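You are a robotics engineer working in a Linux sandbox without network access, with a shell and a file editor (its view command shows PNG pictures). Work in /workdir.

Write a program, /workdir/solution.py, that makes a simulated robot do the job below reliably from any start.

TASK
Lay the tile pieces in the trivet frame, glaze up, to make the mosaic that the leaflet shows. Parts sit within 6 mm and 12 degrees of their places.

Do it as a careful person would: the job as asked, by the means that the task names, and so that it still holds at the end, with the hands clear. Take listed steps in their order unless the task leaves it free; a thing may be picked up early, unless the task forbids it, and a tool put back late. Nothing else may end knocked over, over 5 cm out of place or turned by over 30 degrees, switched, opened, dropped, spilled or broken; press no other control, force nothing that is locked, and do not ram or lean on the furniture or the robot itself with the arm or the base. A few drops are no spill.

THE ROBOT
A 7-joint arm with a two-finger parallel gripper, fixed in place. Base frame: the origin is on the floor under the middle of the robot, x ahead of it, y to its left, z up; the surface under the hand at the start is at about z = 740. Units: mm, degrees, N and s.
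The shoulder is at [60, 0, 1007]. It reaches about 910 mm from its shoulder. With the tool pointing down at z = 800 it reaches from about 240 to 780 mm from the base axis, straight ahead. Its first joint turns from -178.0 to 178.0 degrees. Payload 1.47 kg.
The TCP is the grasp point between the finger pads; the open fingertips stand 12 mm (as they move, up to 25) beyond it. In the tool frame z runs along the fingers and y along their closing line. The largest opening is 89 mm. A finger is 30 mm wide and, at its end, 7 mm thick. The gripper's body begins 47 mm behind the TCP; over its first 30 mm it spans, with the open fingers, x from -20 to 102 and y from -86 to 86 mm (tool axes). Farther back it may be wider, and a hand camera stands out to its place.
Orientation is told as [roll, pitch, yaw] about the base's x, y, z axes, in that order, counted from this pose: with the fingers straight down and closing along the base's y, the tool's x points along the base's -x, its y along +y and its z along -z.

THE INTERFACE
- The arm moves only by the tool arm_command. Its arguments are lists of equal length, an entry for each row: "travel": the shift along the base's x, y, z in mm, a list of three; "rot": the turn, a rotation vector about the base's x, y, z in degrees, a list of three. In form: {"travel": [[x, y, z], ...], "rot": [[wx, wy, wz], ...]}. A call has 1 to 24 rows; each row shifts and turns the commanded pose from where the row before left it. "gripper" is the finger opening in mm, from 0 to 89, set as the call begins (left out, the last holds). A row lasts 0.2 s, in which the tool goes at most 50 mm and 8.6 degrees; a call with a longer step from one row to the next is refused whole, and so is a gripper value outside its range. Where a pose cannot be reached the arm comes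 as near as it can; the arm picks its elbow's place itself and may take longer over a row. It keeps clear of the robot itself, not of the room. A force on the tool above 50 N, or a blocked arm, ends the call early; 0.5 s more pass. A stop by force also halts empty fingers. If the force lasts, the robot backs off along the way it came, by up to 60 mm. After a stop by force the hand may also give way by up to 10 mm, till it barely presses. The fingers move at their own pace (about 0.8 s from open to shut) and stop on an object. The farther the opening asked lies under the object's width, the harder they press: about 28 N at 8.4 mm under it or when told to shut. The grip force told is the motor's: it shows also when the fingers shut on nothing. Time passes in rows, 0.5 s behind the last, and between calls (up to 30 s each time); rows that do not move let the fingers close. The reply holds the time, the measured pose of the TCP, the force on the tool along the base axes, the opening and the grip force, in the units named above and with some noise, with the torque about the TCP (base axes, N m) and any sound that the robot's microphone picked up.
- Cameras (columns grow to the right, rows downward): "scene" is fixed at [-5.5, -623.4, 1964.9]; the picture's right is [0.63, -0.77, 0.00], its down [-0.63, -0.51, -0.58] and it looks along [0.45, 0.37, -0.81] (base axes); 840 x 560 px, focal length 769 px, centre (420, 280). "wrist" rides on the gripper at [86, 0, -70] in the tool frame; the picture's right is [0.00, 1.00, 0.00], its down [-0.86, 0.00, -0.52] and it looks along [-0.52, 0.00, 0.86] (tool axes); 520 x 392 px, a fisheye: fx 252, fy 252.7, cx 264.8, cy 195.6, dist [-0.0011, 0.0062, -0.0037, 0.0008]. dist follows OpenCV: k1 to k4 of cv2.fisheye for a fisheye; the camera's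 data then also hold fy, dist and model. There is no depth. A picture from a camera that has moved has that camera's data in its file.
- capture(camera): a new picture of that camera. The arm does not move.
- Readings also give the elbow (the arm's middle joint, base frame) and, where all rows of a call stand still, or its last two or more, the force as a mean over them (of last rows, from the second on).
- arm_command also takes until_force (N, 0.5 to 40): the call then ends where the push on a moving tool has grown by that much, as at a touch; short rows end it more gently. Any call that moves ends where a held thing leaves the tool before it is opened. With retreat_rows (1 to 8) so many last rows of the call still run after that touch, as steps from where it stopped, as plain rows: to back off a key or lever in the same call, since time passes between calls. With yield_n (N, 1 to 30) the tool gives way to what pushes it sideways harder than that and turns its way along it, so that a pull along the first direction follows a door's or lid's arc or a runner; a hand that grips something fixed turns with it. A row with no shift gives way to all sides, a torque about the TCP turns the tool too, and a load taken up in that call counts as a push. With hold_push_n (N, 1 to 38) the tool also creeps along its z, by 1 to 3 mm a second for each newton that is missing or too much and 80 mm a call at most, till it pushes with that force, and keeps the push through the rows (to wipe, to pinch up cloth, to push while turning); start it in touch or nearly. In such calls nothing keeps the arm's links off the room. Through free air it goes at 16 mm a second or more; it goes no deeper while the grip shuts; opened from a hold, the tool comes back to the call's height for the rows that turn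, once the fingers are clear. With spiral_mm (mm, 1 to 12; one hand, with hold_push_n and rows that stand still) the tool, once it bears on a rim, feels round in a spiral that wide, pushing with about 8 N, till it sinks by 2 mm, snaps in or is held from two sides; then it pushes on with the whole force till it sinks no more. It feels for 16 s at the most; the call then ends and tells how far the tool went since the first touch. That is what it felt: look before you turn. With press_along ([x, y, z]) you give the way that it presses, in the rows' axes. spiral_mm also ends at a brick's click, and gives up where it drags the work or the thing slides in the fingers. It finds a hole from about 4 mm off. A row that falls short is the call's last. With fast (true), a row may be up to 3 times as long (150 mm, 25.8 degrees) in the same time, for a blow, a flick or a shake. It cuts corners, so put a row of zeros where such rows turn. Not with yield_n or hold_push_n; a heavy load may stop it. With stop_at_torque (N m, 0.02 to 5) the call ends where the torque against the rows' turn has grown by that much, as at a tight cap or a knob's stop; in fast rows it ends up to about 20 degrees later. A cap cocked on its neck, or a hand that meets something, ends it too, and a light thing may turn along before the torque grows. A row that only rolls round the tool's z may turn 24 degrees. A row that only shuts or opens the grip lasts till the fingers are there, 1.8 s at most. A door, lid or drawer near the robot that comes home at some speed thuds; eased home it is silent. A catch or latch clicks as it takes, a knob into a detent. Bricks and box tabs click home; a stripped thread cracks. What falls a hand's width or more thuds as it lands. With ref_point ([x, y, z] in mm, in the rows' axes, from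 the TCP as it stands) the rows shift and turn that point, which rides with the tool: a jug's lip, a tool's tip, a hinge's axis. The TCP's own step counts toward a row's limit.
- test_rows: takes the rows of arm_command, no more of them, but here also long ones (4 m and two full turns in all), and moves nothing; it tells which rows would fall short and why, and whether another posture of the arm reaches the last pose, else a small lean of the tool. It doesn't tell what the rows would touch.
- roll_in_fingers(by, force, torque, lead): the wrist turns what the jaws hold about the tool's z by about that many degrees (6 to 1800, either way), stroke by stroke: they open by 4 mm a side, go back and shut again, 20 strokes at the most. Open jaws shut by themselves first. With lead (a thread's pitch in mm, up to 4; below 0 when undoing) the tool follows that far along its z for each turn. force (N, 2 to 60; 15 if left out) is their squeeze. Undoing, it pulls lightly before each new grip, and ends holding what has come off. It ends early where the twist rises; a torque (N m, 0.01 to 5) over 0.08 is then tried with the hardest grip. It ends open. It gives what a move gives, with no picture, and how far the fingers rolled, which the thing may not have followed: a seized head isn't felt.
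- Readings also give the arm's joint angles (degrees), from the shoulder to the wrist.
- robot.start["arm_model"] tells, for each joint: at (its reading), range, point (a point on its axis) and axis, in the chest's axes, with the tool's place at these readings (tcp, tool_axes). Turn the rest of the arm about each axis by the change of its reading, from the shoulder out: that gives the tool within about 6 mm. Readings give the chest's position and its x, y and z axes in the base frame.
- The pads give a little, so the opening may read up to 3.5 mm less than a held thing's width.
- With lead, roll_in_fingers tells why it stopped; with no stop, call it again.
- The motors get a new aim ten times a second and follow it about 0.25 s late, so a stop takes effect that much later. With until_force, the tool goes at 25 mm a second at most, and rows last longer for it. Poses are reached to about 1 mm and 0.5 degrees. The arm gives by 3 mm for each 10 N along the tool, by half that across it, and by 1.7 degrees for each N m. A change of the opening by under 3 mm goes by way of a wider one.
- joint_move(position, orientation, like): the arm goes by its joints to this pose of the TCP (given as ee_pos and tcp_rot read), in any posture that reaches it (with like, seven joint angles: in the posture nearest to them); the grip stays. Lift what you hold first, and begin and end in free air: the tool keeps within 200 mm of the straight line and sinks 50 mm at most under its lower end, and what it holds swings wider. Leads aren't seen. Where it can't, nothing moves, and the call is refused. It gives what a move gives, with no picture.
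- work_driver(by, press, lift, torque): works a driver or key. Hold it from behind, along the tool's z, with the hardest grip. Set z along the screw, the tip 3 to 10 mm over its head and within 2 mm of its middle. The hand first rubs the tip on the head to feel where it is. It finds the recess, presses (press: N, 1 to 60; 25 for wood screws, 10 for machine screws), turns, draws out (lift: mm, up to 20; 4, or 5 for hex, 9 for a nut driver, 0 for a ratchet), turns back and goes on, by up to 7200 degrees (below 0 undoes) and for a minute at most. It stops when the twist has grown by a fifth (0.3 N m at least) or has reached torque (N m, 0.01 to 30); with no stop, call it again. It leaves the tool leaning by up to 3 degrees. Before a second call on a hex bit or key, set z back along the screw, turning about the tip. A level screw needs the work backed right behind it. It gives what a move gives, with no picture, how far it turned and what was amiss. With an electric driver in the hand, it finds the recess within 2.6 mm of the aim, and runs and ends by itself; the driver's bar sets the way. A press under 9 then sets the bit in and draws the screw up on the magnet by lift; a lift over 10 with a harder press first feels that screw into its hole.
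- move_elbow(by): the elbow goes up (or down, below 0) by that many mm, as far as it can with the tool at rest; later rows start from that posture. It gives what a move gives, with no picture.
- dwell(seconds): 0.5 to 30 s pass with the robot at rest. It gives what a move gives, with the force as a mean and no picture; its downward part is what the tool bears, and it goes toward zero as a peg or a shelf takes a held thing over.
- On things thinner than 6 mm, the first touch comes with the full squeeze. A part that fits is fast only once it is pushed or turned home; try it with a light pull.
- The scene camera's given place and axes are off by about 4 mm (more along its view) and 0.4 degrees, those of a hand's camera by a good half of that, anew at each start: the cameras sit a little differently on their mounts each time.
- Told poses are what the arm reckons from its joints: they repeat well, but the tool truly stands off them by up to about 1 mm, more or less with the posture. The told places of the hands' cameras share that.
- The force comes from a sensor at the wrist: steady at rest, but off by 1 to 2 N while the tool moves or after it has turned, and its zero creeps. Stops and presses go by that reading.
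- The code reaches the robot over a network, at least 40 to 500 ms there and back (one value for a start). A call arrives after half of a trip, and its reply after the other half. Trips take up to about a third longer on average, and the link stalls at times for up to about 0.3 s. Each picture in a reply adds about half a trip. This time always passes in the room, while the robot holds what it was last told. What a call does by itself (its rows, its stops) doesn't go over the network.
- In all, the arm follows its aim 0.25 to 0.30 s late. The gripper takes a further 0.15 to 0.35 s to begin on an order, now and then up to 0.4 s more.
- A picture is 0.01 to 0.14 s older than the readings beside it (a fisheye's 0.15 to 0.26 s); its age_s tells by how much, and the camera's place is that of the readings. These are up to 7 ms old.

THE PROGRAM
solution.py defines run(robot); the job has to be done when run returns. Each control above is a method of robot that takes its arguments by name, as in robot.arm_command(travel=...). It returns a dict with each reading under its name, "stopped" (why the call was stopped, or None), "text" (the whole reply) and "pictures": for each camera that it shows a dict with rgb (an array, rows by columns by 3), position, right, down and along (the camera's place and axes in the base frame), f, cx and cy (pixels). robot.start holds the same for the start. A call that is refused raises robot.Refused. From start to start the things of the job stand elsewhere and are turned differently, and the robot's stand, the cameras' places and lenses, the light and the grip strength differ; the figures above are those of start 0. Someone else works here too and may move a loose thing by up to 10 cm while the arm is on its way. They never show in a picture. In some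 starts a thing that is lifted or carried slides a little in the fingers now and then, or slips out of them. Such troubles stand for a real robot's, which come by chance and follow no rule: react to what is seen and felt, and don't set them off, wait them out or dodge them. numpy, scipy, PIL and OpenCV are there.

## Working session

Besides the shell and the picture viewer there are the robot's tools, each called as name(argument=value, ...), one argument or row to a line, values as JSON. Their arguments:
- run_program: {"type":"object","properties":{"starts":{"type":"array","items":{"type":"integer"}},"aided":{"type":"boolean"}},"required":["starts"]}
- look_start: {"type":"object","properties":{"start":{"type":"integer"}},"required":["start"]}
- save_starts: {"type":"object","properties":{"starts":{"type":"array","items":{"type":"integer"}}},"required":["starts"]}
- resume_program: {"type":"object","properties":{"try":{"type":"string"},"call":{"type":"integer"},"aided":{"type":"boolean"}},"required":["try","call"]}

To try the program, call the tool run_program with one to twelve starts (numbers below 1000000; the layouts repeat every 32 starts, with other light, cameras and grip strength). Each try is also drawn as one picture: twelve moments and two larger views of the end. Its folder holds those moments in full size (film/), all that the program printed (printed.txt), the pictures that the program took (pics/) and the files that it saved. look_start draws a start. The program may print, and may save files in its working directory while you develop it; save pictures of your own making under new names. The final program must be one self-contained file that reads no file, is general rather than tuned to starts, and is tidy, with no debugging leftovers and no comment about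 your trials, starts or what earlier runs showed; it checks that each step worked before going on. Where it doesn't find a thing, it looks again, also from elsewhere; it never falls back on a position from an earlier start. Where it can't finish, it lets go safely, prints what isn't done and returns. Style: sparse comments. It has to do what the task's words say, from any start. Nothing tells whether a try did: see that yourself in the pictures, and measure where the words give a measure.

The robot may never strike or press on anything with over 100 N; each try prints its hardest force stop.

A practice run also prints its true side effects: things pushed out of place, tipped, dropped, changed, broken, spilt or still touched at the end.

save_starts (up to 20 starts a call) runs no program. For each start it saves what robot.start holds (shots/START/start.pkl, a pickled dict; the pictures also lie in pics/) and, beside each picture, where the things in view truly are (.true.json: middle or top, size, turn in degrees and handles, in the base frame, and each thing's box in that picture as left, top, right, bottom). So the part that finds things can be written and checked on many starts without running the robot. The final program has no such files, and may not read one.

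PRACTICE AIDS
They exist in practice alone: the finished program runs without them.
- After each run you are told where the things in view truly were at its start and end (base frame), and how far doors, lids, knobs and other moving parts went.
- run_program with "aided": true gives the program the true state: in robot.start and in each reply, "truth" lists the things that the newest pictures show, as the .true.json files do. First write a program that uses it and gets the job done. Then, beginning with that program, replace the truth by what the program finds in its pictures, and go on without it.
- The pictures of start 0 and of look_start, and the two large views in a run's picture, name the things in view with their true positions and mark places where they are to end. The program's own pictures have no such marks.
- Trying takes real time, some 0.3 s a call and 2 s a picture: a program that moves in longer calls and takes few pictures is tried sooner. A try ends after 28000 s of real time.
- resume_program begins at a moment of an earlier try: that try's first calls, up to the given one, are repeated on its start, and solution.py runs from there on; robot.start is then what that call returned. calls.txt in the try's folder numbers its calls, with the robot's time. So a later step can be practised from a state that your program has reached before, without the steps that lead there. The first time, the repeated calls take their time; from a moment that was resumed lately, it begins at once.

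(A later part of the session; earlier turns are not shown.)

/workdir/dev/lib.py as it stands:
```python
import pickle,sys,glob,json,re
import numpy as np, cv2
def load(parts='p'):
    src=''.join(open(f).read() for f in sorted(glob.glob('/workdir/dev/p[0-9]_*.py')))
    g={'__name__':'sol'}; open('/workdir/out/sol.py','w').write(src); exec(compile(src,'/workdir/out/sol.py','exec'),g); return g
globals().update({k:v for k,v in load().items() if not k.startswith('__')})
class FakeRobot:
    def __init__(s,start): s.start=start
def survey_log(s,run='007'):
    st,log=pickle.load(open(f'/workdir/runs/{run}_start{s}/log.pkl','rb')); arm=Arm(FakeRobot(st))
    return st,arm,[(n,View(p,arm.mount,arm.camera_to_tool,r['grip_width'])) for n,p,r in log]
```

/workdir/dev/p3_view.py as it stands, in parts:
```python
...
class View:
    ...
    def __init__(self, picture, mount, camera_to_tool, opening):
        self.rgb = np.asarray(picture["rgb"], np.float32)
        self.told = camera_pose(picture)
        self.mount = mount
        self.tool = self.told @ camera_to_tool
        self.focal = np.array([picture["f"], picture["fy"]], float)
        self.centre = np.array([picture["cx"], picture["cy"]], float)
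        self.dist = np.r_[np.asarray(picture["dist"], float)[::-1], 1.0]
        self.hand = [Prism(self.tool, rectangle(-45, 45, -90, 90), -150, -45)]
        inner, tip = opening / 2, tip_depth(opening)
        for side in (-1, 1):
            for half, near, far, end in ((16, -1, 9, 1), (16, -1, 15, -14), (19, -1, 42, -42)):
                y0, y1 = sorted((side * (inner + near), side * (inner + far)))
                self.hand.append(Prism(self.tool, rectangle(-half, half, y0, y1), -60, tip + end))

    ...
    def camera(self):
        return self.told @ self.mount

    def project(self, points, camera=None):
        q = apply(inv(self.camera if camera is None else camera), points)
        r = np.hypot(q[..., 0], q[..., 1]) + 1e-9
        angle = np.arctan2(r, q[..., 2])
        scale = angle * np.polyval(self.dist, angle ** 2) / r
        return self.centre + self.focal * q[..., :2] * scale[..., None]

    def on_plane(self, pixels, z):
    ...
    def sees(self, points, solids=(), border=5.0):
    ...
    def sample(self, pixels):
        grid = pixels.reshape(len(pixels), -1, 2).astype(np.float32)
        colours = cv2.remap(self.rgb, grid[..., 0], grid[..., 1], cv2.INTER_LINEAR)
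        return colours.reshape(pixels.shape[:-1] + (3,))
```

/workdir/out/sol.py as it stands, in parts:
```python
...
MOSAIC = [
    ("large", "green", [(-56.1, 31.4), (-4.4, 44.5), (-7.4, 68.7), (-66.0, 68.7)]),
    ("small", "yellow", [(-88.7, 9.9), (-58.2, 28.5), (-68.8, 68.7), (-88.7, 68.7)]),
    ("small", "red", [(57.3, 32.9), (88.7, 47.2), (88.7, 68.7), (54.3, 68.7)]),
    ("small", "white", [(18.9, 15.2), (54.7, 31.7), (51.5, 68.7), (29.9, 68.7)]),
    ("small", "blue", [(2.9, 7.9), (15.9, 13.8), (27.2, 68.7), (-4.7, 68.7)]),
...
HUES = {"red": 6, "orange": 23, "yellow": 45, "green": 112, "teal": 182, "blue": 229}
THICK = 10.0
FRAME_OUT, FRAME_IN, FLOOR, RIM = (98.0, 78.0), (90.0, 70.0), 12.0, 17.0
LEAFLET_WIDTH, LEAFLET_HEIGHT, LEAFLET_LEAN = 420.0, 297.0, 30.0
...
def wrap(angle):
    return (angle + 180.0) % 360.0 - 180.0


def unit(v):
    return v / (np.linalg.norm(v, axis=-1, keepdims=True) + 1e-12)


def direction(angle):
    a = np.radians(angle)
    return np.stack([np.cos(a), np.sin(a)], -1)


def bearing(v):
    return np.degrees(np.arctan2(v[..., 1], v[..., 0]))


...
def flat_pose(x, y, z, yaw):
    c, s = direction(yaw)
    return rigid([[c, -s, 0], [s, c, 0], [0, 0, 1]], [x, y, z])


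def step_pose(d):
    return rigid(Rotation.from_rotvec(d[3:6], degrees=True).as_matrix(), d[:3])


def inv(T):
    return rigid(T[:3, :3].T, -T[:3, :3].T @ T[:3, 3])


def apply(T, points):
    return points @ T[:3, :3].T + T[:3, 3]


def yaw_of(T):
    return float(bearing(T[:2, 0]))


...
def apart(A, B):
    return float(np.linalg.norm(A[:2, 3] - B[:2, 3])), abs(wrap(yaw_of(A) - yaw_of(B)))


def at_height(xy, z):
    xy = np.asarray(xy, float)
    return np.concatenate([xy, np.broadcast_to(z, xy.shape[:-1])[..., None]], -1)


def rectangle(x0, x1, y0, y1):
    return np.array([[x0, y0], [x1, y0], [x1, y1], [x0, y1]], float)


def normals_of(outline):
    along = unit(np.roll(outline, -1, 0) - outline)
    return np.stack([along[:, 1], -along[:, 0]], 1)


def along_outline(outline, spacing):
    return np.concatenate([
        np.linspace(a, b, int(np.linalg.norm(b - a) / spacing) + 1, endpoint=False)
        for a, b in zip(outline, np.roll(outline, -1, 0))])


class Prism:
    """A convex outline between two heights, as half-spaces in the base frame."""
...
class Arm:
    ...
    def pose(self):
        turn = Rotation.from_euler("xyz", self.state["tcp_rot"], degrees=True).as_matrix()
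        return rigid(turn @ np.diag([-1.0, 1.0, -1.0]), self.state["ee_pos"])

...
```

View /workdir/out/a.png

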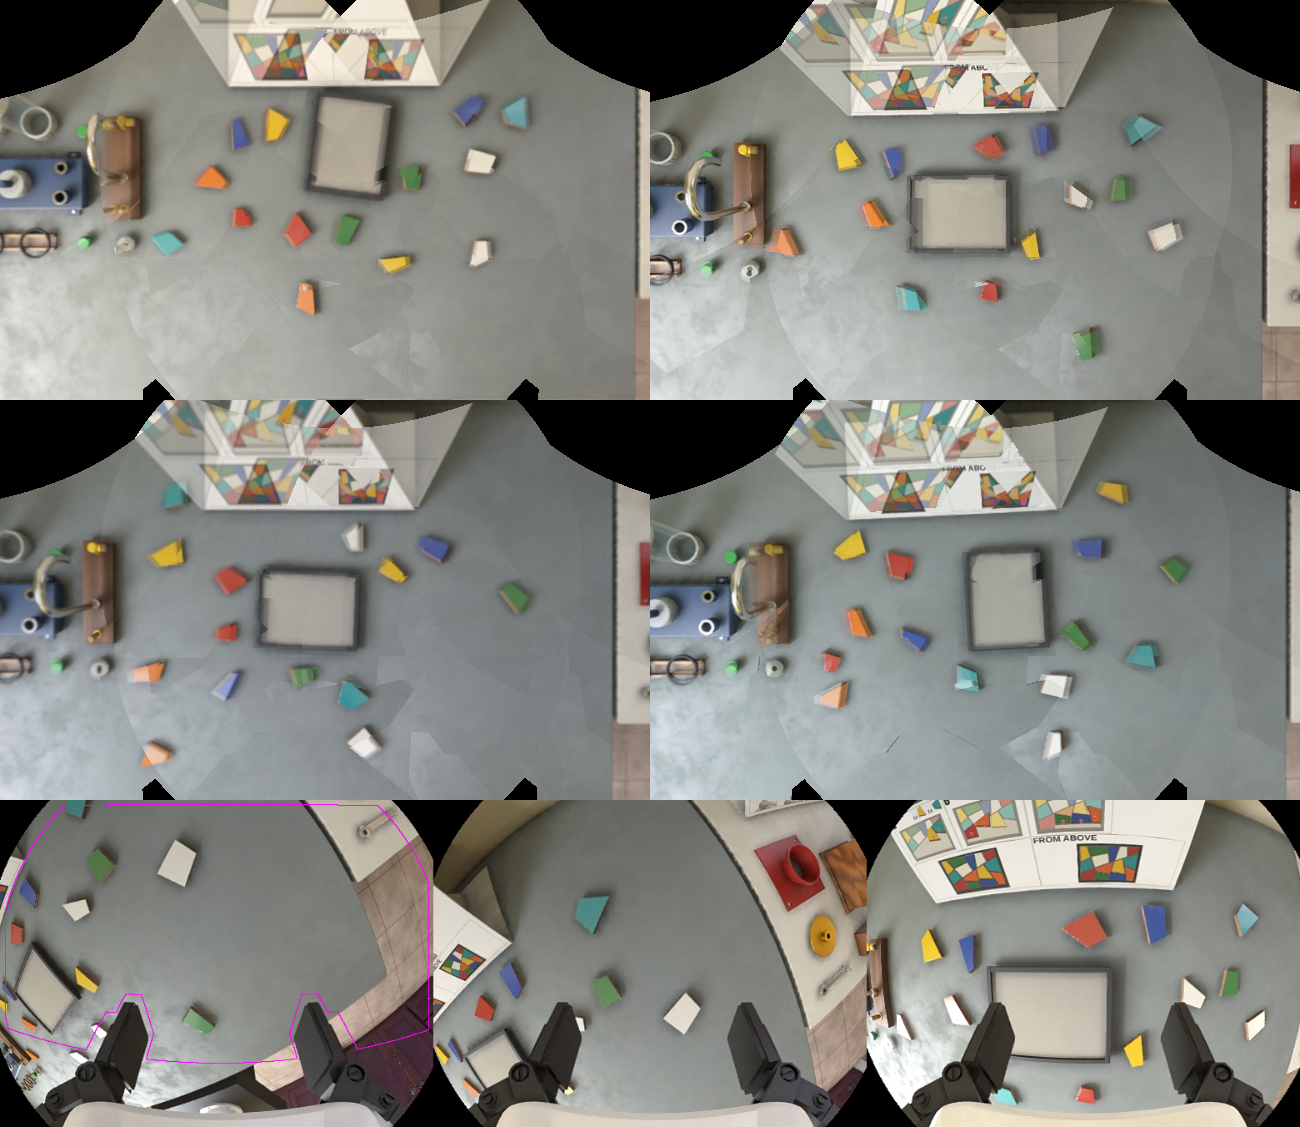

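```bash
cd /workdir; sed -i 's/rectangle(-45, 45, -90, 90), -150, -45/rectangle(-37, 37, -90, 90), -150, -46/' dev/p3_view.py
cat > dev/p4_fit.py <<'E'
# ---------------------------------------------------------------- fitting edges

class Edges:
    """Short stretches of a body's level edges, in its own axes."""

    def __init__(self, outline, z, length, skip, inward=False):
        mid, half, out = [], [], []
        for a, b, normal in zip(outline, np.roll(outline, -1, 0), normals_of(outline)):
            along = unit(b - a)
            a, b = a + skip * along, b - skip * along
            count = max(1, round(np.linalg.norm(b - a) / length))
            for k in range(count):
                mid.append(a + (b - a) * (k + 0.5) / count)
                half.append((b - a) / count / 2)
                out.append(-normal if inward else normal)
        self.mid, self.half, self.out = at_height(mid, z), at_height(half, 0), at_height(out, 0)

    def facing(self, view, T):
        """Degrees by which the camera looks onto the wall under each stretch."""
        sight = unit(apply(inv(T), view.camera[:3, 3]) - self.mid)
        return np.degrees(np.arcsin((sight * self.out).sum(1)))


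class Marks:
    """Where a picture shows the stretches: the first clear step in colour, going outward."""

    def __init__(self, view, T, edges, reach, solids, use=True, shade=1.0, brighter=False):
        mid = apply(T, edges.mid)
        half, out = edges.half @ T[:3, :3].T, edges.out @ T[:3, :3].T
        use = use & view.sees(mid + out - half, solids) & view.sees(mid + out + half, solids)
        mid, half, out = mid[use], half[use], out[use]
        self.view, self.points, self.tried = view, edges.mid[use], int(use.sum())
        self.pixels = self.normals = np.zeros((0, 2))
        if not self.tried:
            return
        centre = view.project(mid)
        along = view.project(mid + half) - view.project(mid - half)
        normals = unit(along)[:, ::-1] * [1, -1]
        normals *= np.sign(((view.project(mid + out) - centre) * normals).sum(1))[:, None]
        offsets = np.arange(-reach - 1.5, reach + 1.6, 0.5)
        grid = (centre[:, None, None] + normals[:, None, None] * offsets[:, None]
                + along[:, None, None] * np.linspace(-0.42, 0.42, 7)[:, None, None])
        profile = view.sample(grid).mean(1)
        grey = profile.mean(-1, keepdims=True)
        profile = profile - (1.0 - shade) * grey
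        step = profile[:, 2:] - profile[:, :-2]
        size = np.linalg.norm(step, axis=-1)
        if brighter:
            size *= step.sum(-1) > 0
        peaks = (size[:, 2:-2] >= size[:, 1:-3]) & (size[:, 2:-2] > size[:, 3:-1])
        peaks &= size[:, 2:-2] > np.maximum(0.45 * size.max(1, keepdims=True), 4.0)
        rows = np.flatnonzero(peaks.any(1))
        first = peaks[rows].argmax(1) + 2
        window = first[:, None] + np.arange(-2, 3)
        weight = (step[rows[:, None], window] * unit(step[rows, first])[:, None]).sum(-1)
        weight = np.maximum(weight - 0.4 * weight[:, 2:3], 0.0)
        shift = (weight * offsets[window + 1]).sum(1) / weight.sum(1)
        self.points, self.normals = self.points[rows], normals[rows]
        self.pixels = centre[rows] + self.normals * shift[:, None]

    def errors(self, T, camera=None):
        seen = self.view.project(apply(T, self.points), camera)
        return ((seen - self.pixels) * self.normals).sum(1)


def solve(errors, sigma, scale, start=None):
    """Robust least squares about a prior of zero; a sigma of 0 holds that unknown still."""
    sigma = np.asarray(sigma, float)
    free = np.flatnonzero(sigma)
    x = np.zeros(len(sigma)) if start is None else np.array(start, float)
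    base = errors(x)
    slopes = np.stack([(errors(x + 0.01 * np.eye(len(x))[k]) - base) / 0.01 for k in free], 1)
    prior = np.diag(sigma[free] ** -2.0)
    step = np.zeros(len(free))
    for width in (4 * scale, 2 * scale, scale, scale, scale):
        weight = 1.0 / (1.0 + ((base + slopes @ step) / width) ** 2) ** 2
        normal = slopes.T @ (slopes * weight[:, None]) + prior
        step = -np.linalg.solve(normal, slopes.T @ (weight * base) + prior @ x[free])
    x[free] += step
    spread = np.zeros(len(x))
    spread[free] = np.sqrt(np.diag(np.linalg.inv(normal)))
    return x, spread


class Fit:
    """The pose near a guess at which a body's edges best lie on those in the pictures."""

    def __init__(self, marks_at, guess, sigma, reaches):
        x = np.zeros(6)
        for reach in reaches:
            marks = marks_at(guess @ step_pose(x), reach)

            def errors(d):
                return np.concatenate([m.errors(guess @ step_pose(d)) for m in marks])

            x, self.spread = solve(errors, sigma, max(0.8, reach / 4), x)
        self.pose, self.marks = guess @ step_pose(x), marks
        miss = np.abs(errors(x))
        self.tried = sum(m.tried for m in marks)
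        self.hits = int((miss < 1.0).sum())
        self.score = self.hits / max(self.tried, 1)
        self.cost = float((np.minimum(miss, 1.2) ** 2).sum() + 1.44 * (self.tried - len(miss)))


FLAT = (30, 30, 0, 0, 0, 30)
FREE = (30, 30, 10, 15, 15, 30)


class Piece:
    """A tile piece; its own origin is the middle of its glazed face."""

    def __init__(self, size, colour, corners):
        corners = np.array(corners, float)
        m = cv2.moments(corners.astype(np.float32))
        middle = np.array([m["m10"], m["m01"]]) / m["m00"]
        self.name, self.colour, self.area = f"{size} {colour} piece", colour, m["m00"]
        self.outline = corners - middle
        self.place = flat_pose(*middle, FLOOR + THICK, 0.0)
        self.edges = Edges(self.outline, 0.0, 5.0, 1.5)
        self.pose = None
        self.seat = None

    def solid(self, T, grow=0.0):
        return Prism(T, self.outline, -THICK, 0.0, grow)

    def marks(self, view, T, reach, solids=()):
        shade = 1.0 if self.colour == "white" else 0.2
        return Marks(view, T, self.edges, reach, solids, shade=shade)

    def fit(self, views, guess, sigma=FLAT, reaches=(6, 3, 2), solids=()):
        return Fit(lambda T, reach: [self.marks(v, T, reach, solids) for v in views],
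                   guess, sigma, reaches)

    def shows(self, view, T, solids=()):
        """The shares of the face that are in sight, and of those that have its colour."""
        ring = along_outline(self.outline, 8.0)
        points = apply(T, at_height(np.vstack([0.8 * ring, 0.45 * ring]), 0.0))
        seen = view.sees(points, solids)
        if seen.sum() < 4:
            return 0.0, 0.0
        match = has_colour(view.sample(view.project(points[seen])) / view.white, self.colour, 0.12)
        return float(seen.mean()), float(match.mean())


E
cat > dev/p5_find.py <<'E'
# ---------------------------------------------------------------- finding things

def hue_saturation(colours):
    hsv = cv2.cvtColor(colours.reshape(1, -1, 3).astype(np.float32), cv2.COLOR_RGB2HSV)
    return np.moveaxis(hsv.reshape(colours.shape), -1, 0)


def has_colour(colours, name, level):
    """Colours are relative to the table's; a higher level asks for a purer one."""
    hue, saturation, value = hue_saturation(colours)
    if name == "white":
        return (saturation < 0.2) & (value > 1.08 + level)
    width = 30 if HUES[name] > 90 else 10
    purity = level * (1.0 if HUES[name] > 90 else 1.9)
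    return (np.abs(wrap(hue - HUES[name])) < width) & (saturation > purity) & (value > 0.45)


def table_colour(view):
    pixels = view.rgb[10:230:4, 70:450:4].reshape(-1, 3)
    _, saturation, value = hue_saturation(pixels)
    grey = pixels[(saturation < 0.25) & (value > 70)]
    if len(grey) < 100:
        return np.full(3, 130.0, np.float32)
    return np.median(grey[grey.sum(1) <= np.percentile(grey.sum(1), 70)], axis=0)


def match_outline(piece, ring):
    """The piece's likeliest positions and turns on a blob's rim, with the mean misfit of each."""
    m = cv2.moments(ring.astype(np.float32))
    middle = np.array([m["m10"], m["m01"]]) / m["m00"]
    sides = normals_of(piece.outline)
    limits = (sides * piece.outline).sum(1)
    yaws = np.arange(0.0, 360.0, 4.0)
    turned = direction(bearing(sides)[None] + yaws[:, None])
    misfit = np.abs((turned @ (ring - middle).T - limits[:, None]).max(1)).mean(1)
    dips = np.flatnonzero((misfit <= np.roll(misfit, 1)) & (misfit < np.roll(misfit, -1)))
    return [(misfit[k], middle, yaws[k]) for k in dips[np.argsort(misfit[dips])][:2]]


def blobs(view, colour, z):
    """Rims of the patches of one colour, on the plane at height z."""
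    colours = cv2.GaussianBlur(view.rgb, (0, 0), 0.7) / view.white
    for level in (0.3, 0.18, 0.42) if colour != "white" else (0.3, 0.18, 0.45, 0.6):
        mask = has_colour(colours, colour, level).astype(np.uint8)
        mask = cv2.morphologyEx(mask, cv2.MORPH_OPEN, np.ones((3, 3), np.uint8))
        for contour in cv2.findContours(mask, cv2.RETR_EXTERNAL, cv2.CHAIN_APPROX_NONE)[0]:
            if len(contour) >= 30:
                ring = view.on_plane(contour[::len(contour) // 60 + 1, 0].astype(float), z)[:, :2]
                yield ring, abs(cv2.contourArea(ring.astype(np.float32)))


def sightings(view, piece, z, solids=(), sigma=FLAT, slack=2.2):
    """Fits of the piece to whatever has its colour and shape in the picture, best first."""
    eye = view.camera[:3, 3]
    tried, found = [], []
    for ring, area in blobs(view, piece.colour, z):
        if not 0.65 < area / piece.area < 1.35:
            continue
        if np.linalg.norm(ring.mean(0) - eye[:2]) > 1.8 * (eye[2] - z):
            continue
        for misfit, middle, yaw in match_outline(piece, ring):
            guess = flat_pose(*middle, z, yaw)
            if misfit > slack or any(np.all(np.less(apart(guess, T), (1.5, 6))) for T in tried):
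                continue
            tried.append(guess)
            reach = 3 if eye[2] - z > 220 else 6
            fit = piece.fit([view], guess, sigma, (reach, 3, 2), solids)
            fit.range = float(np.linalg.norm(fit.pose[:3, 3] - eye))
            if fit.score > 0.7 and fit.tried > 0.55 * len(piece.edges.mid):
                if piece.shows(view, fit.pose, solids)[1] > 0.6:
                    found.append(fit)
    return sorted(found, key=lambda f: f.cost / f.tried)


class Frame:
    """The trivet frame; its own origin is on the table under its middle."""

    def __init__(self):
        self.outer = rectangle(-FRAME_OUT[0], FRAME_OUT[0], -FRAME_OUT[1], FRAME_OUT[1])
        self.inner = rectangle(-FRAME_IN[0], FRAME_IN[0], -FRAME_IN[1], FRAME_IN[1])
        self.lip = Edges(self.inner, RIM, 10.0, 6.0, inward=True)
        self.foot = Edges(self.inner, FLOOR, 10.0, 6.0, inward=True)
        self.brim = Edges(self.outer, RIM, 10.0, 4.0)
        self.pose = None

    def solid(self, grow=0.0):
        return Prism(self.pose, self.outer, 0.0, RIM, grow)

    def walls(self):
        (a, b), (c, d) = FRAME_OUT, FRAME_IN
        bars = ((-a, a, d, b), (-a, a, -b, -d), (c, a, -b, b), (-a, -c, -b, b))
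        return [Prism(self.pose, rectangle(*bar), 0.0, RIM) for bar in bars]

    def marks(self, view, T, reach, solids=()):
        eye = view.camera[:3, 3]
        marks = []
        for edges, sign in ((self.lip, -1), (self.foot, 1), (self.brim, -1)):
            use = sign * edges.facing(view, T) > 0
            use &= np.linalg.norm(apply(T, edges.mid) - eye, axis=1) < 2.3 * (eye[2] - T[2, 3])
            use &= view.sees(apply(T, edges.mid + 4 * edges.out), solids)
            marks.append(Marks(view, T, edges, reach, solids, use, brighter=True))
        return marks


def top_view(views, z, x, y):
    """What each picture shows on a level grid, relative to the table's colour; NaN if unseen."""
    points = at_height(np.stack(np.meshgrid(x, y, indexing="ij"), -1), z)
    layers = []
    for view in views:
        colours = view.sample(view.project(points)) / view.white
        offset = points - view.camera[:3, 3]
        seen = np.linalg.norm(offset[..., :2], axis=-1) < -1.7 * offset[..., 2]
        seen[seen] = view.sees(points[seen])
        colours[~seen] = np.nan
        layers.append(colours)
    return np.array(layers)


def middle_layer(layers):
    """The median over the pictures that show a cell, the lower one of two."""
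    count = np.isfinite(layers).sum(0, keepdims=True)
    return np.take_along_axis(np.sort(layers, axis=0), np.maximum(count - 1, 0) // 2, 0)[0]


GRID = 3.0
GRID_X, GRID_Y = np.arange(180.0, 1060.0, GRID), np.arange(-780.0, 780.0, GRID)


def frame_guesses(views, table):
    """Poses at which a dark rim lies between lighter sides, best first."""
    value = middle_layer(top_view(views, table + RIM, GRID_X, GRID_Y).max(-1))
    dark = np.nan_to_num(np.clip((0.85 - value) / 0.3, 0, 1), nan=0.2).astype(np.float32)
    cells = np.arange(-46, 47) * GRID
    offsets = np.stack(np.meshgrid(cells, cells, indexing="ij"), -1)
    found = []
    for yaw in np.arange(-180.0, 0.0, 3.0):
        local = np.abs(offsets @ direction(np.array([yaw, yaw + 90])).T)
        gap = (local - (np.array(FRAME_OUT) + FRAME_IN) / 2).max(-1)
        rim, beside = np.abs(gap) < 4, (np.abs(gap) > 12) & (np.abs(gap) < 22)
        response = cv2.filter2D(dark, -1, (rim / rim.sum() - beside / beside.sum()).astype("f4"))
        i, j = np.unravel_index(response.argmax(), response.shape)
        found.append((response[i, j], flat_pose(GRID_X[i], GRID_Y[j], table, yaw)))
    return [T for score, T in sorted(found, key=lambda f: -f[0])[:4] if score > 0.25]


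def find_leaflet(layers, frame, table):
    """The pose of the middle of the leaflet's foot, x pointing to its back; None if unseen."""
    cells = np.stack(np.meshgrid(GRID_X, GRID_Y, indexing="ij"), -1)
    paper = np.nan_to_num(middle_layer(layers.min(-1))) > 1.25
    paper &= frame.solid().gap(at_height(cells, table)) > 3
    foot = paper & np.roll(paper, -1, 0) & ~np.roll(paper, 1, 0) & ~np.roll(paper, 3, 0)
    points = cells[foot & (cells[..., 0] > frame.pose[0, 3] - 60)] - [GRID / 2, 0]
    best = (0.55 * LEAFLET_WIDTH / GRID, None)
    for yaw in np.arange(-50.0, 50.0, 1.0):
        depth, side = (points @ direction(np.array([yaw, yaw + 90])).T).T
        votes = np.abs(depth[:, None] - depth) < GRID
        if len(points) and votes.sum(1).max() > best[0]:
            line = votes[votes.sum(1).argmax()]
            spots = np.arange(side[line].min(), side[line].max(), GRID)
            count = (np.abs(side[line] - spots[:, None]) < LEAFLET_WIDTH / 2 + GRID).sum(1)
            if count.max() > best[0]:
                middle = flat_pose(depth[line].mean(), spots[count == count.max()].mean(), table, 0)
                best = (count.max(), flat_pose(0, 0, 0, yaw) @ middle)
    return best[1]


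E
python3 - <<'E'
s=open('/workdir/dev/p3_view.py').read()
s=s.replace("""        self.mount = mount
        self.tool""","""        self.mount = mount
        self.white = table_colour(self)
        self.tool""")
open('/workdir/dev/p3_view.py','w').write(s)
E
cat >> dev/lib.py <<'E'
TRUTH_ORDER=['small red','small white','small yellow','small blue','small green','small orange','small teal','large orange','large green','large blue','large yellow','large red','large teal','large white']
def true_tiles(s,pieces,T=None):
    if T is None: T=json.load(open(f'/workdir/shots/{s}/pics/000_scene.true.json'))['things']
    T=[t for t in T if 'tile' in t['name']]; o={}
    for n,t in zip(TRUTH_ORDER,T):
        p=[p for p in pieces if p.name.startswith(n)][0]; b=(p.outline.min(0)+p.outline.max(0))/2
        o[p.name]=flat_pose(*t['centre'][:2],t['centre'][2]+5,t['yaw'])@flat_pose(-b[0],-b[1],0,0)
    return o
E
cat > dev/t1.py <<'E'
import sys,time; sys.path.insert(0,'dev'); from lib import *
pieces=[Piece(*m) for m in MOSAIC]
for s in (6,8,13,7,11):
    st,arm,V=survey_log(s); tt=true_tiles(s,pieces); t0=time.time(); views=[v for n,v in V[:6]]
    line=[]
    for p in pieces:
        good=[];bad=[]
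        for v in views:
            for f in sightings(v,p,750.):
                d,a=apart(f.pose,tt[p.name]); (good if d<8 and a<8 else bad).append((round(f.score,2),round(f.cost/f.tried,2),round(d),round(a),round(f.range)))
        if len(good)<2 or bad: print('  ',s,p.name,'good',sorted(good,key=lambda g:g[1])[:2],'bad',bad[:4])
    t1=time.time(); fr=Frame(); G=frame_guesses(views,740.)
    f=Fit(lambda T,r:[m for v in views for m in fr.marks(v,T,r)],G[0],FLAT,(4,3,2)); fr.pose=f.pose
    lf=find_leaflet(top_view(views,740.,GRID_X,GRID_Y),fr,740.)
    print(s,round(t1-t0,1),round(time.time()-t1,1),f.pose[:2,3].round(1),round(yaw_of(f.pose),1),round(f.score,2),f.tried,'leaflet',None if lf is None else (lf[:2,3].round(),round(yaw_of(lf))), [v.white.astype(int).tolist() for v in views[::2]])
E
python3 dev/t1.py
```

```text
   6 small yellow piece good [(1.0, 0.01, 1, 0, 394), (1.0, 0.02, 4, 1, 383)] bad [(1.0, 0.03, 8, 0, 562)]
   6 small orange piece good [(1.0, 0.03, 2, 0, 320)] bad [(0.72, 0.49, 298, 98, 402)]
   6 small green piece good [(1.0, 0.08, 1, 0, 408), (1.0, 0.17, 3, 0, 343)] bad [(0.86, 0.24, 161, 16, 470)]
6 1.2 1.5 [755.1 -21. ] -8.4 0.44 372 leaflet (array([879.,  12.]), 1) [[164, 165, 157], [142, 141, 132], [130, 129, 124]]
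   8 large green piece good [] bad []
   8 small white piece good [(1.0, 0.01, 3, 1, 364), (1.0, 0.01, 1, 1, 349)] bad [(0.71, 0.52, 589, 25, 536)]
8 0.9 1.4 [623.9  60.3] -90.0 0.64 415 leaflet (array([825.,  72.]), 1) [[119, 122, 117], [136, 138, 132], [158, 162, 156]]
   13 small white piece good [(1.0, 0.09, 2, 0, 454), (1.0, 0.11, 4, 1, 500)] bad [(0.79, 0.33, 409, 105, 465)]
   13 small blue piece good [(1.0, 0.09, 3, 0, 332)] bad []
   13 large white piece good [(1.0, 0.09, 3, 0, 360)] bad []
   13 large teal piece good [(1.0, 0.07, 3, 0, 314)] bad []
   13 large orange piece good [(1.0, 0.19, 3, 1, 344)] bad []
   13 small orange piece good [(1.0, 0.1, 3, 0, 292)] bad []
   13 small green piece good [(1.0, 0.03, 4, 0, 418), (1.0, 0.1, 2, 0, 311)] bad [(0.86, 0.27, 453, 126, 318)]
13 0.9 1.4 [630.3  63.6] -92.3 0.71 417 leaflet (array([832.,  64.]), 0) [[143, 149, 150], [124, 129, 129], [126, 131, 132]]
   7 small red piece good [(1.0, 0.03, 3, 0, 343)] bad []
   7 small orange piece good [(0.97, 0.12, 3, 0, 338)] bad []
   7 small green piece good [(1.0, 0.02, 3, 0, 331), (0.93, 0.21, 3, 0, 368)] bad [(0.8, 0.3, 182, 26, 508), (0.86, 0.26, 179, 25, 476)]
7 0.9 1.5 [486.1 -19. ] -169.0 0.58 265 leaflet (array([832., -39.]), 0) [[142, 146, 142], [128, 130, 125], [117, 119, 115]]
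   11 small white piece good [(1.0, 0.04, 4, 1, 413)] bad []
   11 large white piece good [(1.0, 0.01, 4, 0, 332)] bad []
   11 large orange piece good [(1.0, 0.09, 5, 0, 307)] bad []
   11 small green piece good [(0.96, 0.08, 5, 1, 480), (1.0, 0.15, 3, 1, 313)] bad [(0.86, 0.24, 234, 176, 338)]
11 0.9 1.4 [651.5 -30.2] -176.9 0.76 443 leaflet (array([822.,  70.]), 3) [[146, 155, 154], [125, 132, 130], [130, 138, 137]]
```

```bash
cd /workdir; cat >> dev/p5_find.py <<'E'
def calibrate(views, frame, mount):
    """Finds how the camera sits on the hand from pictures of the frame taken from all sides."""
    guess, x = frame.pose, np.zeros(12)
    sigma = (3, 3, 3, 0.4, 0.4, 0.4, 30, 30, 0, 0, 0, 30)
    for reach in (12, 8, 5, 3, 2, 2):
        marks = [m for v in views for m in frame.marks(v, frame.pose, reach)]

        def errors(d):
            T, seat = guess @ step_pose(d[6:]), step_pose(d[:6])
            return np.concatenate([m.errors(T, m.view.told @ seat) for m in marks])

        x, _ = solve(errors, sigma, max(0.6, reach / 4), x)
        mount[:], frame.pose = step_pose(x[:6]), guess @ step_pose(x[6:])
    return (np.abs(errors(x)) < 1.0).sum() / max(sum(m.tried for m in marks), 1)


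E
cat > dev/t2.py <<'E'
import sys,time; sys.path.insert(0,'dev'); from lib import *
pieces=[Piece(*m) for m in MOSAIC]
for s in (6,8,13,7,11):
    st,arm,V=survey_log(s); tt=true_tiles(s,pieces); views=[v for n,v in V]
    fr=Frame(); G=frame_guesses(views[:6],740.); fr.pose=G[0]
    q=calibrate(views,fr,arm.mount)
    print(s,G[0][:2,3],round(q,2),fr.pose[:2,3].round(1),round(yaw_of(fr.pose),2),arm.mount[:3,3].round(2),Rotation.from_matrix(arm.mount[:3,:3]).as_rotvec(degrees=True).round(2))
    for vs in (views[:6],views[6:7],views[7:8],views[8:]):
        o=[]
        for k in range(3):
            ms=[fr.marks(v,fr.pose,3)[k] for v in vs]; e=np.concatenate([m.errors(fr.pose) for m in ms])
            o.append('%d/%d %.2f+-%.2f'%(len(e),sum(m.tried for m in ms),np.median(e),1.48*np.median(np.abs(e-np.median(e)))) if len(e) else '-')
        print('    ',o)
    E=[]
    for p in pieces:
        F=sorted([f for v in views for f in sightings(v,p,750.)],key=lambda f:f.cost/f.tried+f.range/2000)
        if F: E.append(F[0].pose[:2,3]-tt[p.name][:2,3])
    print('    tiles',np.mean(E,0).round(2),np.std(E,0).round(2))
E
python3 dev/t2.py
```

```text
6 [753. -24.] 0.84 [756.2 -20.1] -7.46 [ 1.18  0.32 -3.42] [-0.11  0.09  0.05]
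     ['99/99 0.05+-0.17', '130/130 0.01+-0.30', '109/146 0.06+-0.25']
     ['-', '55/55 -0.09+-0.36', '40/54 0.35+-0.15']
     ['-', '55/55 0.16+-0.41', '52/57 -0.10+-0.11']
     ['-', '55/55 0.28+-0.48', '42/60 0.05+-0.34']
    tiles [ 0.21 -0.32] [0.5  0.54]
8 [624.  57.] 0.87 [624.   60.6] -89.94 [-0.35 -1.56  1.47] [-0.09  0.1  -0.18]
     ['83/83 -0.15+-0.44', '160/160 0.05+-0.32', '167/185 0.08+-0.79']
     ['-', '60/60 0.09+-0.56', '53/68 0.11+-0.27']
     ['-', '53/53 0.09+-0.11', '53/53 0.18+-0.11']
     ['-', '51/51 0.28+-0.17', '52/52 0.09+-0.25']
    tiles [-0.85  0.51] [0.41 0.56]
13 [633.  60.] 0.87 [628.9  63.5] -92.43 [-0.11  0.96 -0.38] [-0.16  0.03  0.09]
     ['86/86 -0.01+-0.53', '149/149 0.03+-0.11', '137/176 -0.02+-0.49']
     ['-', '60/60 0.04+-0.43', '51/68 0.37+-0.32']
     ['-', '52/52 0.05+-0.08', '53/53 0.36+-0.39']
     ['-', '50/50 0.53+-0.35', '49/50 0.01+-0.22']
    tiles [0.89 0.19] [0.54 0.64]
7 [489. -18.] 0.56 [486.7 -15.7] -168.7 [-0.15  3.63 -3.53] [-0.06 -0.23 -0.39]
     ['39/39 -0.12+-0.75', '73/95 -0.57+-2.09', '91/107 -0.10+-0.31']
     ['-', '31/54 0.52+-2.58', '54/56 0.23+-0.72']
     ['-', '30/55 0.09+-1.69', '59/60 0.03+-0.13']
     ['-', '23/54 0.52+-0.51', '54/54 -0.05+-0.11']
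    tiles [0.66 0.76] [2.23 3.97]
11 [651. -33.] 0.88 [649.4 -33.2] -177.04 [ 2.41 -0.12  0.3 ] [-0.34  0.11  0.16]
     ['71/71 0.07+-0.12', '179/179 -0.07+-0.30', '172/190 0.08+-0.30']
     ['-', '60/60 0.33+-0.34', '45/56 0.17+-0.19']
     ['-', '60/60 0.16+-0.26', '56/56 0.24+-0.12']
     ['-', '56/56 0.56+-0.22', '54/56 0.07+-0.24']
    tiles [0.14 0.61] [0.42 0.44]
```

```bash
cd /workdir; cat >> dev/lib.py <<'E'
def draw_marks(v,marks,T,k=3,im=None):
    if im is None: im=cv2.resize(v.rgb.astype(np.uint8),None,fx=k,fy=k,interpolation=cv2.INTER_CUBIC)
    for m in marks:
        if not len(m.points): continue
        for a,b in zip(v.project(apply(T,m.points)),m.pixels):
            cv2.circle(im,tuple(((a+.5)*k).astype(int)),1,(255,0,255),-1); cv2.circle(im,tuple(((b+.5)*k).astype(int)),1,(0,255,0),-1)
    return im
E
python3 - <<'E'
import sys,time; sys.path.insert(0,'dev'); from lib import *
st,arm,V=survey_log(7); views=[v for n,v in V]; fr=Frame(); fr.pose=frame_guesses(views[:6],740.)[0]; print(yaw_of(fr.pose))
ims=[draw_marks(v,fr.marks(v,fr.pose,12),fr.pose,2)[:560,100:940] for v in (views[6],views[8])]
cv2.imwrite('out/a.png',np.hstack(ims)[...,::-1])
E
```

```text
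-171.0
```

View /workdir/out/a.png

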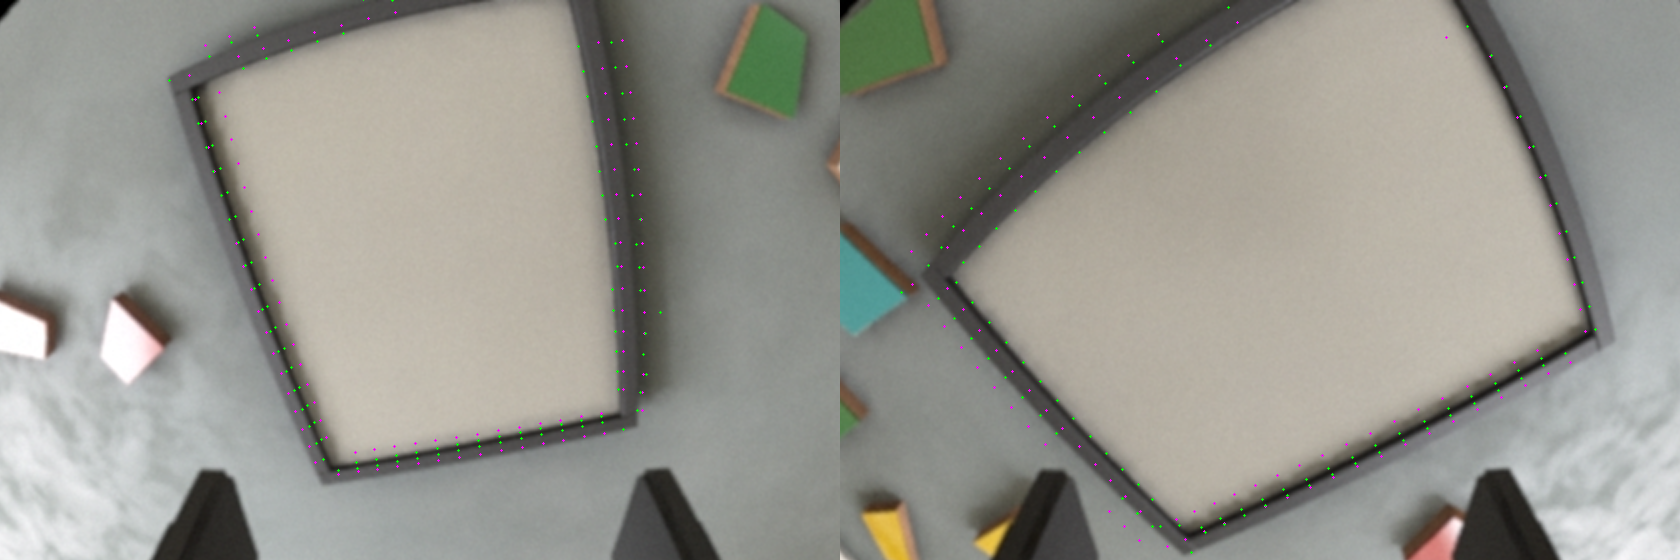

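```bash
cd /workdir; python3 - <<'E'
s=open('/workdir/dev/p5_find.py').read()
s=s.replace("""        for edges, sign in ((self.lip, -1), (self.foot, 1), (self.brim, -1)):
""","""        for edges, sign in [(self.lip, -1), (self.foot, 1)] + [(self.brim, -1)] * (reach <= 4):
""").replace("for reach in (12, 8, 5, 3, 2, 2):","for reach in (16, 10, 5, 3, 2, 2):")
open('/workdir/dev/p5_find.py','w').write(s)
E
python3 dev/t2.py | sed -n 19,24p
cat > dev/t3.py <<'E'
import sys,time; sys.path.insert(0,'dev'); from lib import *
for s in (6,8,13,7,11):
    st,arm,V=survey_log(s); views=[v for n,v in V]
    fr=Frame(); fr.pose=frame_guesses(views[:6],740.)[0]; calibrate(views,fr,arm.mount)
    o=[]
    for v in views[6:]:
        f=Fit(lambda T,r:fr.marks(v,T,r),fr.pose,FREE,(3,2)); D=inv(fr.pose)@f.pose
        o.append('%s %s'%(D[:3,3].round(2),Rotation.from_matrix(D[:3,:3]).as_rotvec(degrees=True).round(2)))
    print(s,*o)
    # size / height check
    ms=[(k,m) for v in views[6:] for k,m in enumerate(fr.marks(v,fr.pose,2))]
    def err(d):
        E=[]
        for k,m in ms:
            P=m.points.copy()
            ax=np.abs(P[:,0])/(FRAME_IN[0] if k<2 else FRAME_OUT[0])>.999
            g=d[12] if k<2 else d[13]
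            P[ax,0]+=np.sign(P[ax,0])*g; P[~ax,1]+=np.sign(P[~ax,1])*g
            E.append(((m.view.project(apply(fr.pose@step_pose(d[6:12]),P),m.view.camera@step_pose(d[:6]))-m.pixels)*m.normals).sum(1))
        return np.concatenate(E)
    x,sp=solve(err,[3,3,3,.4,.4,.4,30,30,0,0,0,30,2,2],.6); print('    ',x[:3].round(2),x[12:].round(2))
E
python3 dev/t3.py
```

```text
7 [489. -18.] 0.88 [482. -12.] -168.9 [-1.35  1.33  2.05] [-0.29 -0.03  0.03]
     ['51/51 0.35+-0.36', '89/89 0.03+-0.40', '87/115 0.03+-0.40']
     ['-', '55/55 0.42+-0.13', '47/56 0.39+-0.15']
     ['-', '57/59 0.09+-0.59', '52/53 0.04+-0.42']
     ['-', '54/54 0.55+-0.45', '50/55 0.36+-0.27']
    tiles [-0.47  0.51] [0.51 0.46]
6 [-0.37  0.01 -0.51] [ 0.13 -0.02  0.  ] [ 0.04 -0.03  0.38] [0.08 0.01 0.02] [-0.08  0.04  0.07] [ 0.2  -0.46 -0.07]
     [-0.08 -0.18  1.85] [-0.73 -1.  ]
8 [-0.   -0.39 -0.15] [ 0.13 -0.02  0.02] [-0.03  0.12  0.04] [-0.26  0.06 -0.04] [0.26 0.22 0.26] [-0.63  0.14  0.08]
     [ 0.03 -0.21 -0.09] [ 0.13 -0.15]
13 [ 0.23 -0.31 -0.26] [0.21 0.14 0.04] [-0.19  0.   -0.15] [-0.02 -0.03 -0.07] [-0.05  0.14  0.41] [-0.07  0.11  0.  ]
     [ 0.31 -0.39  0.22] [-0.02 -0.39]
7 [-0.09 -0.35 -0.48] [-0.04 -0.14 -0.01] [0.33 0.08 0.07] [-0.14  0.24  0.09] [ 0.36 -0.14 -0.  ] [-0.12  0.31 -0.04]
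     [ 0.34 -0.5   1.98] [-0.72 -1.54]
11 [-0.11 -0.19  0.05] [ 0.06  0.   -0.05] [ 0.19  0.1  -0.06] [-0.07  0.14  0.01] [ 0.23 -0.11  0.19] [-0.08  0.19 -0.05]
     [-0.04 -0.37  0.96] [-0.25 -0.82]
```

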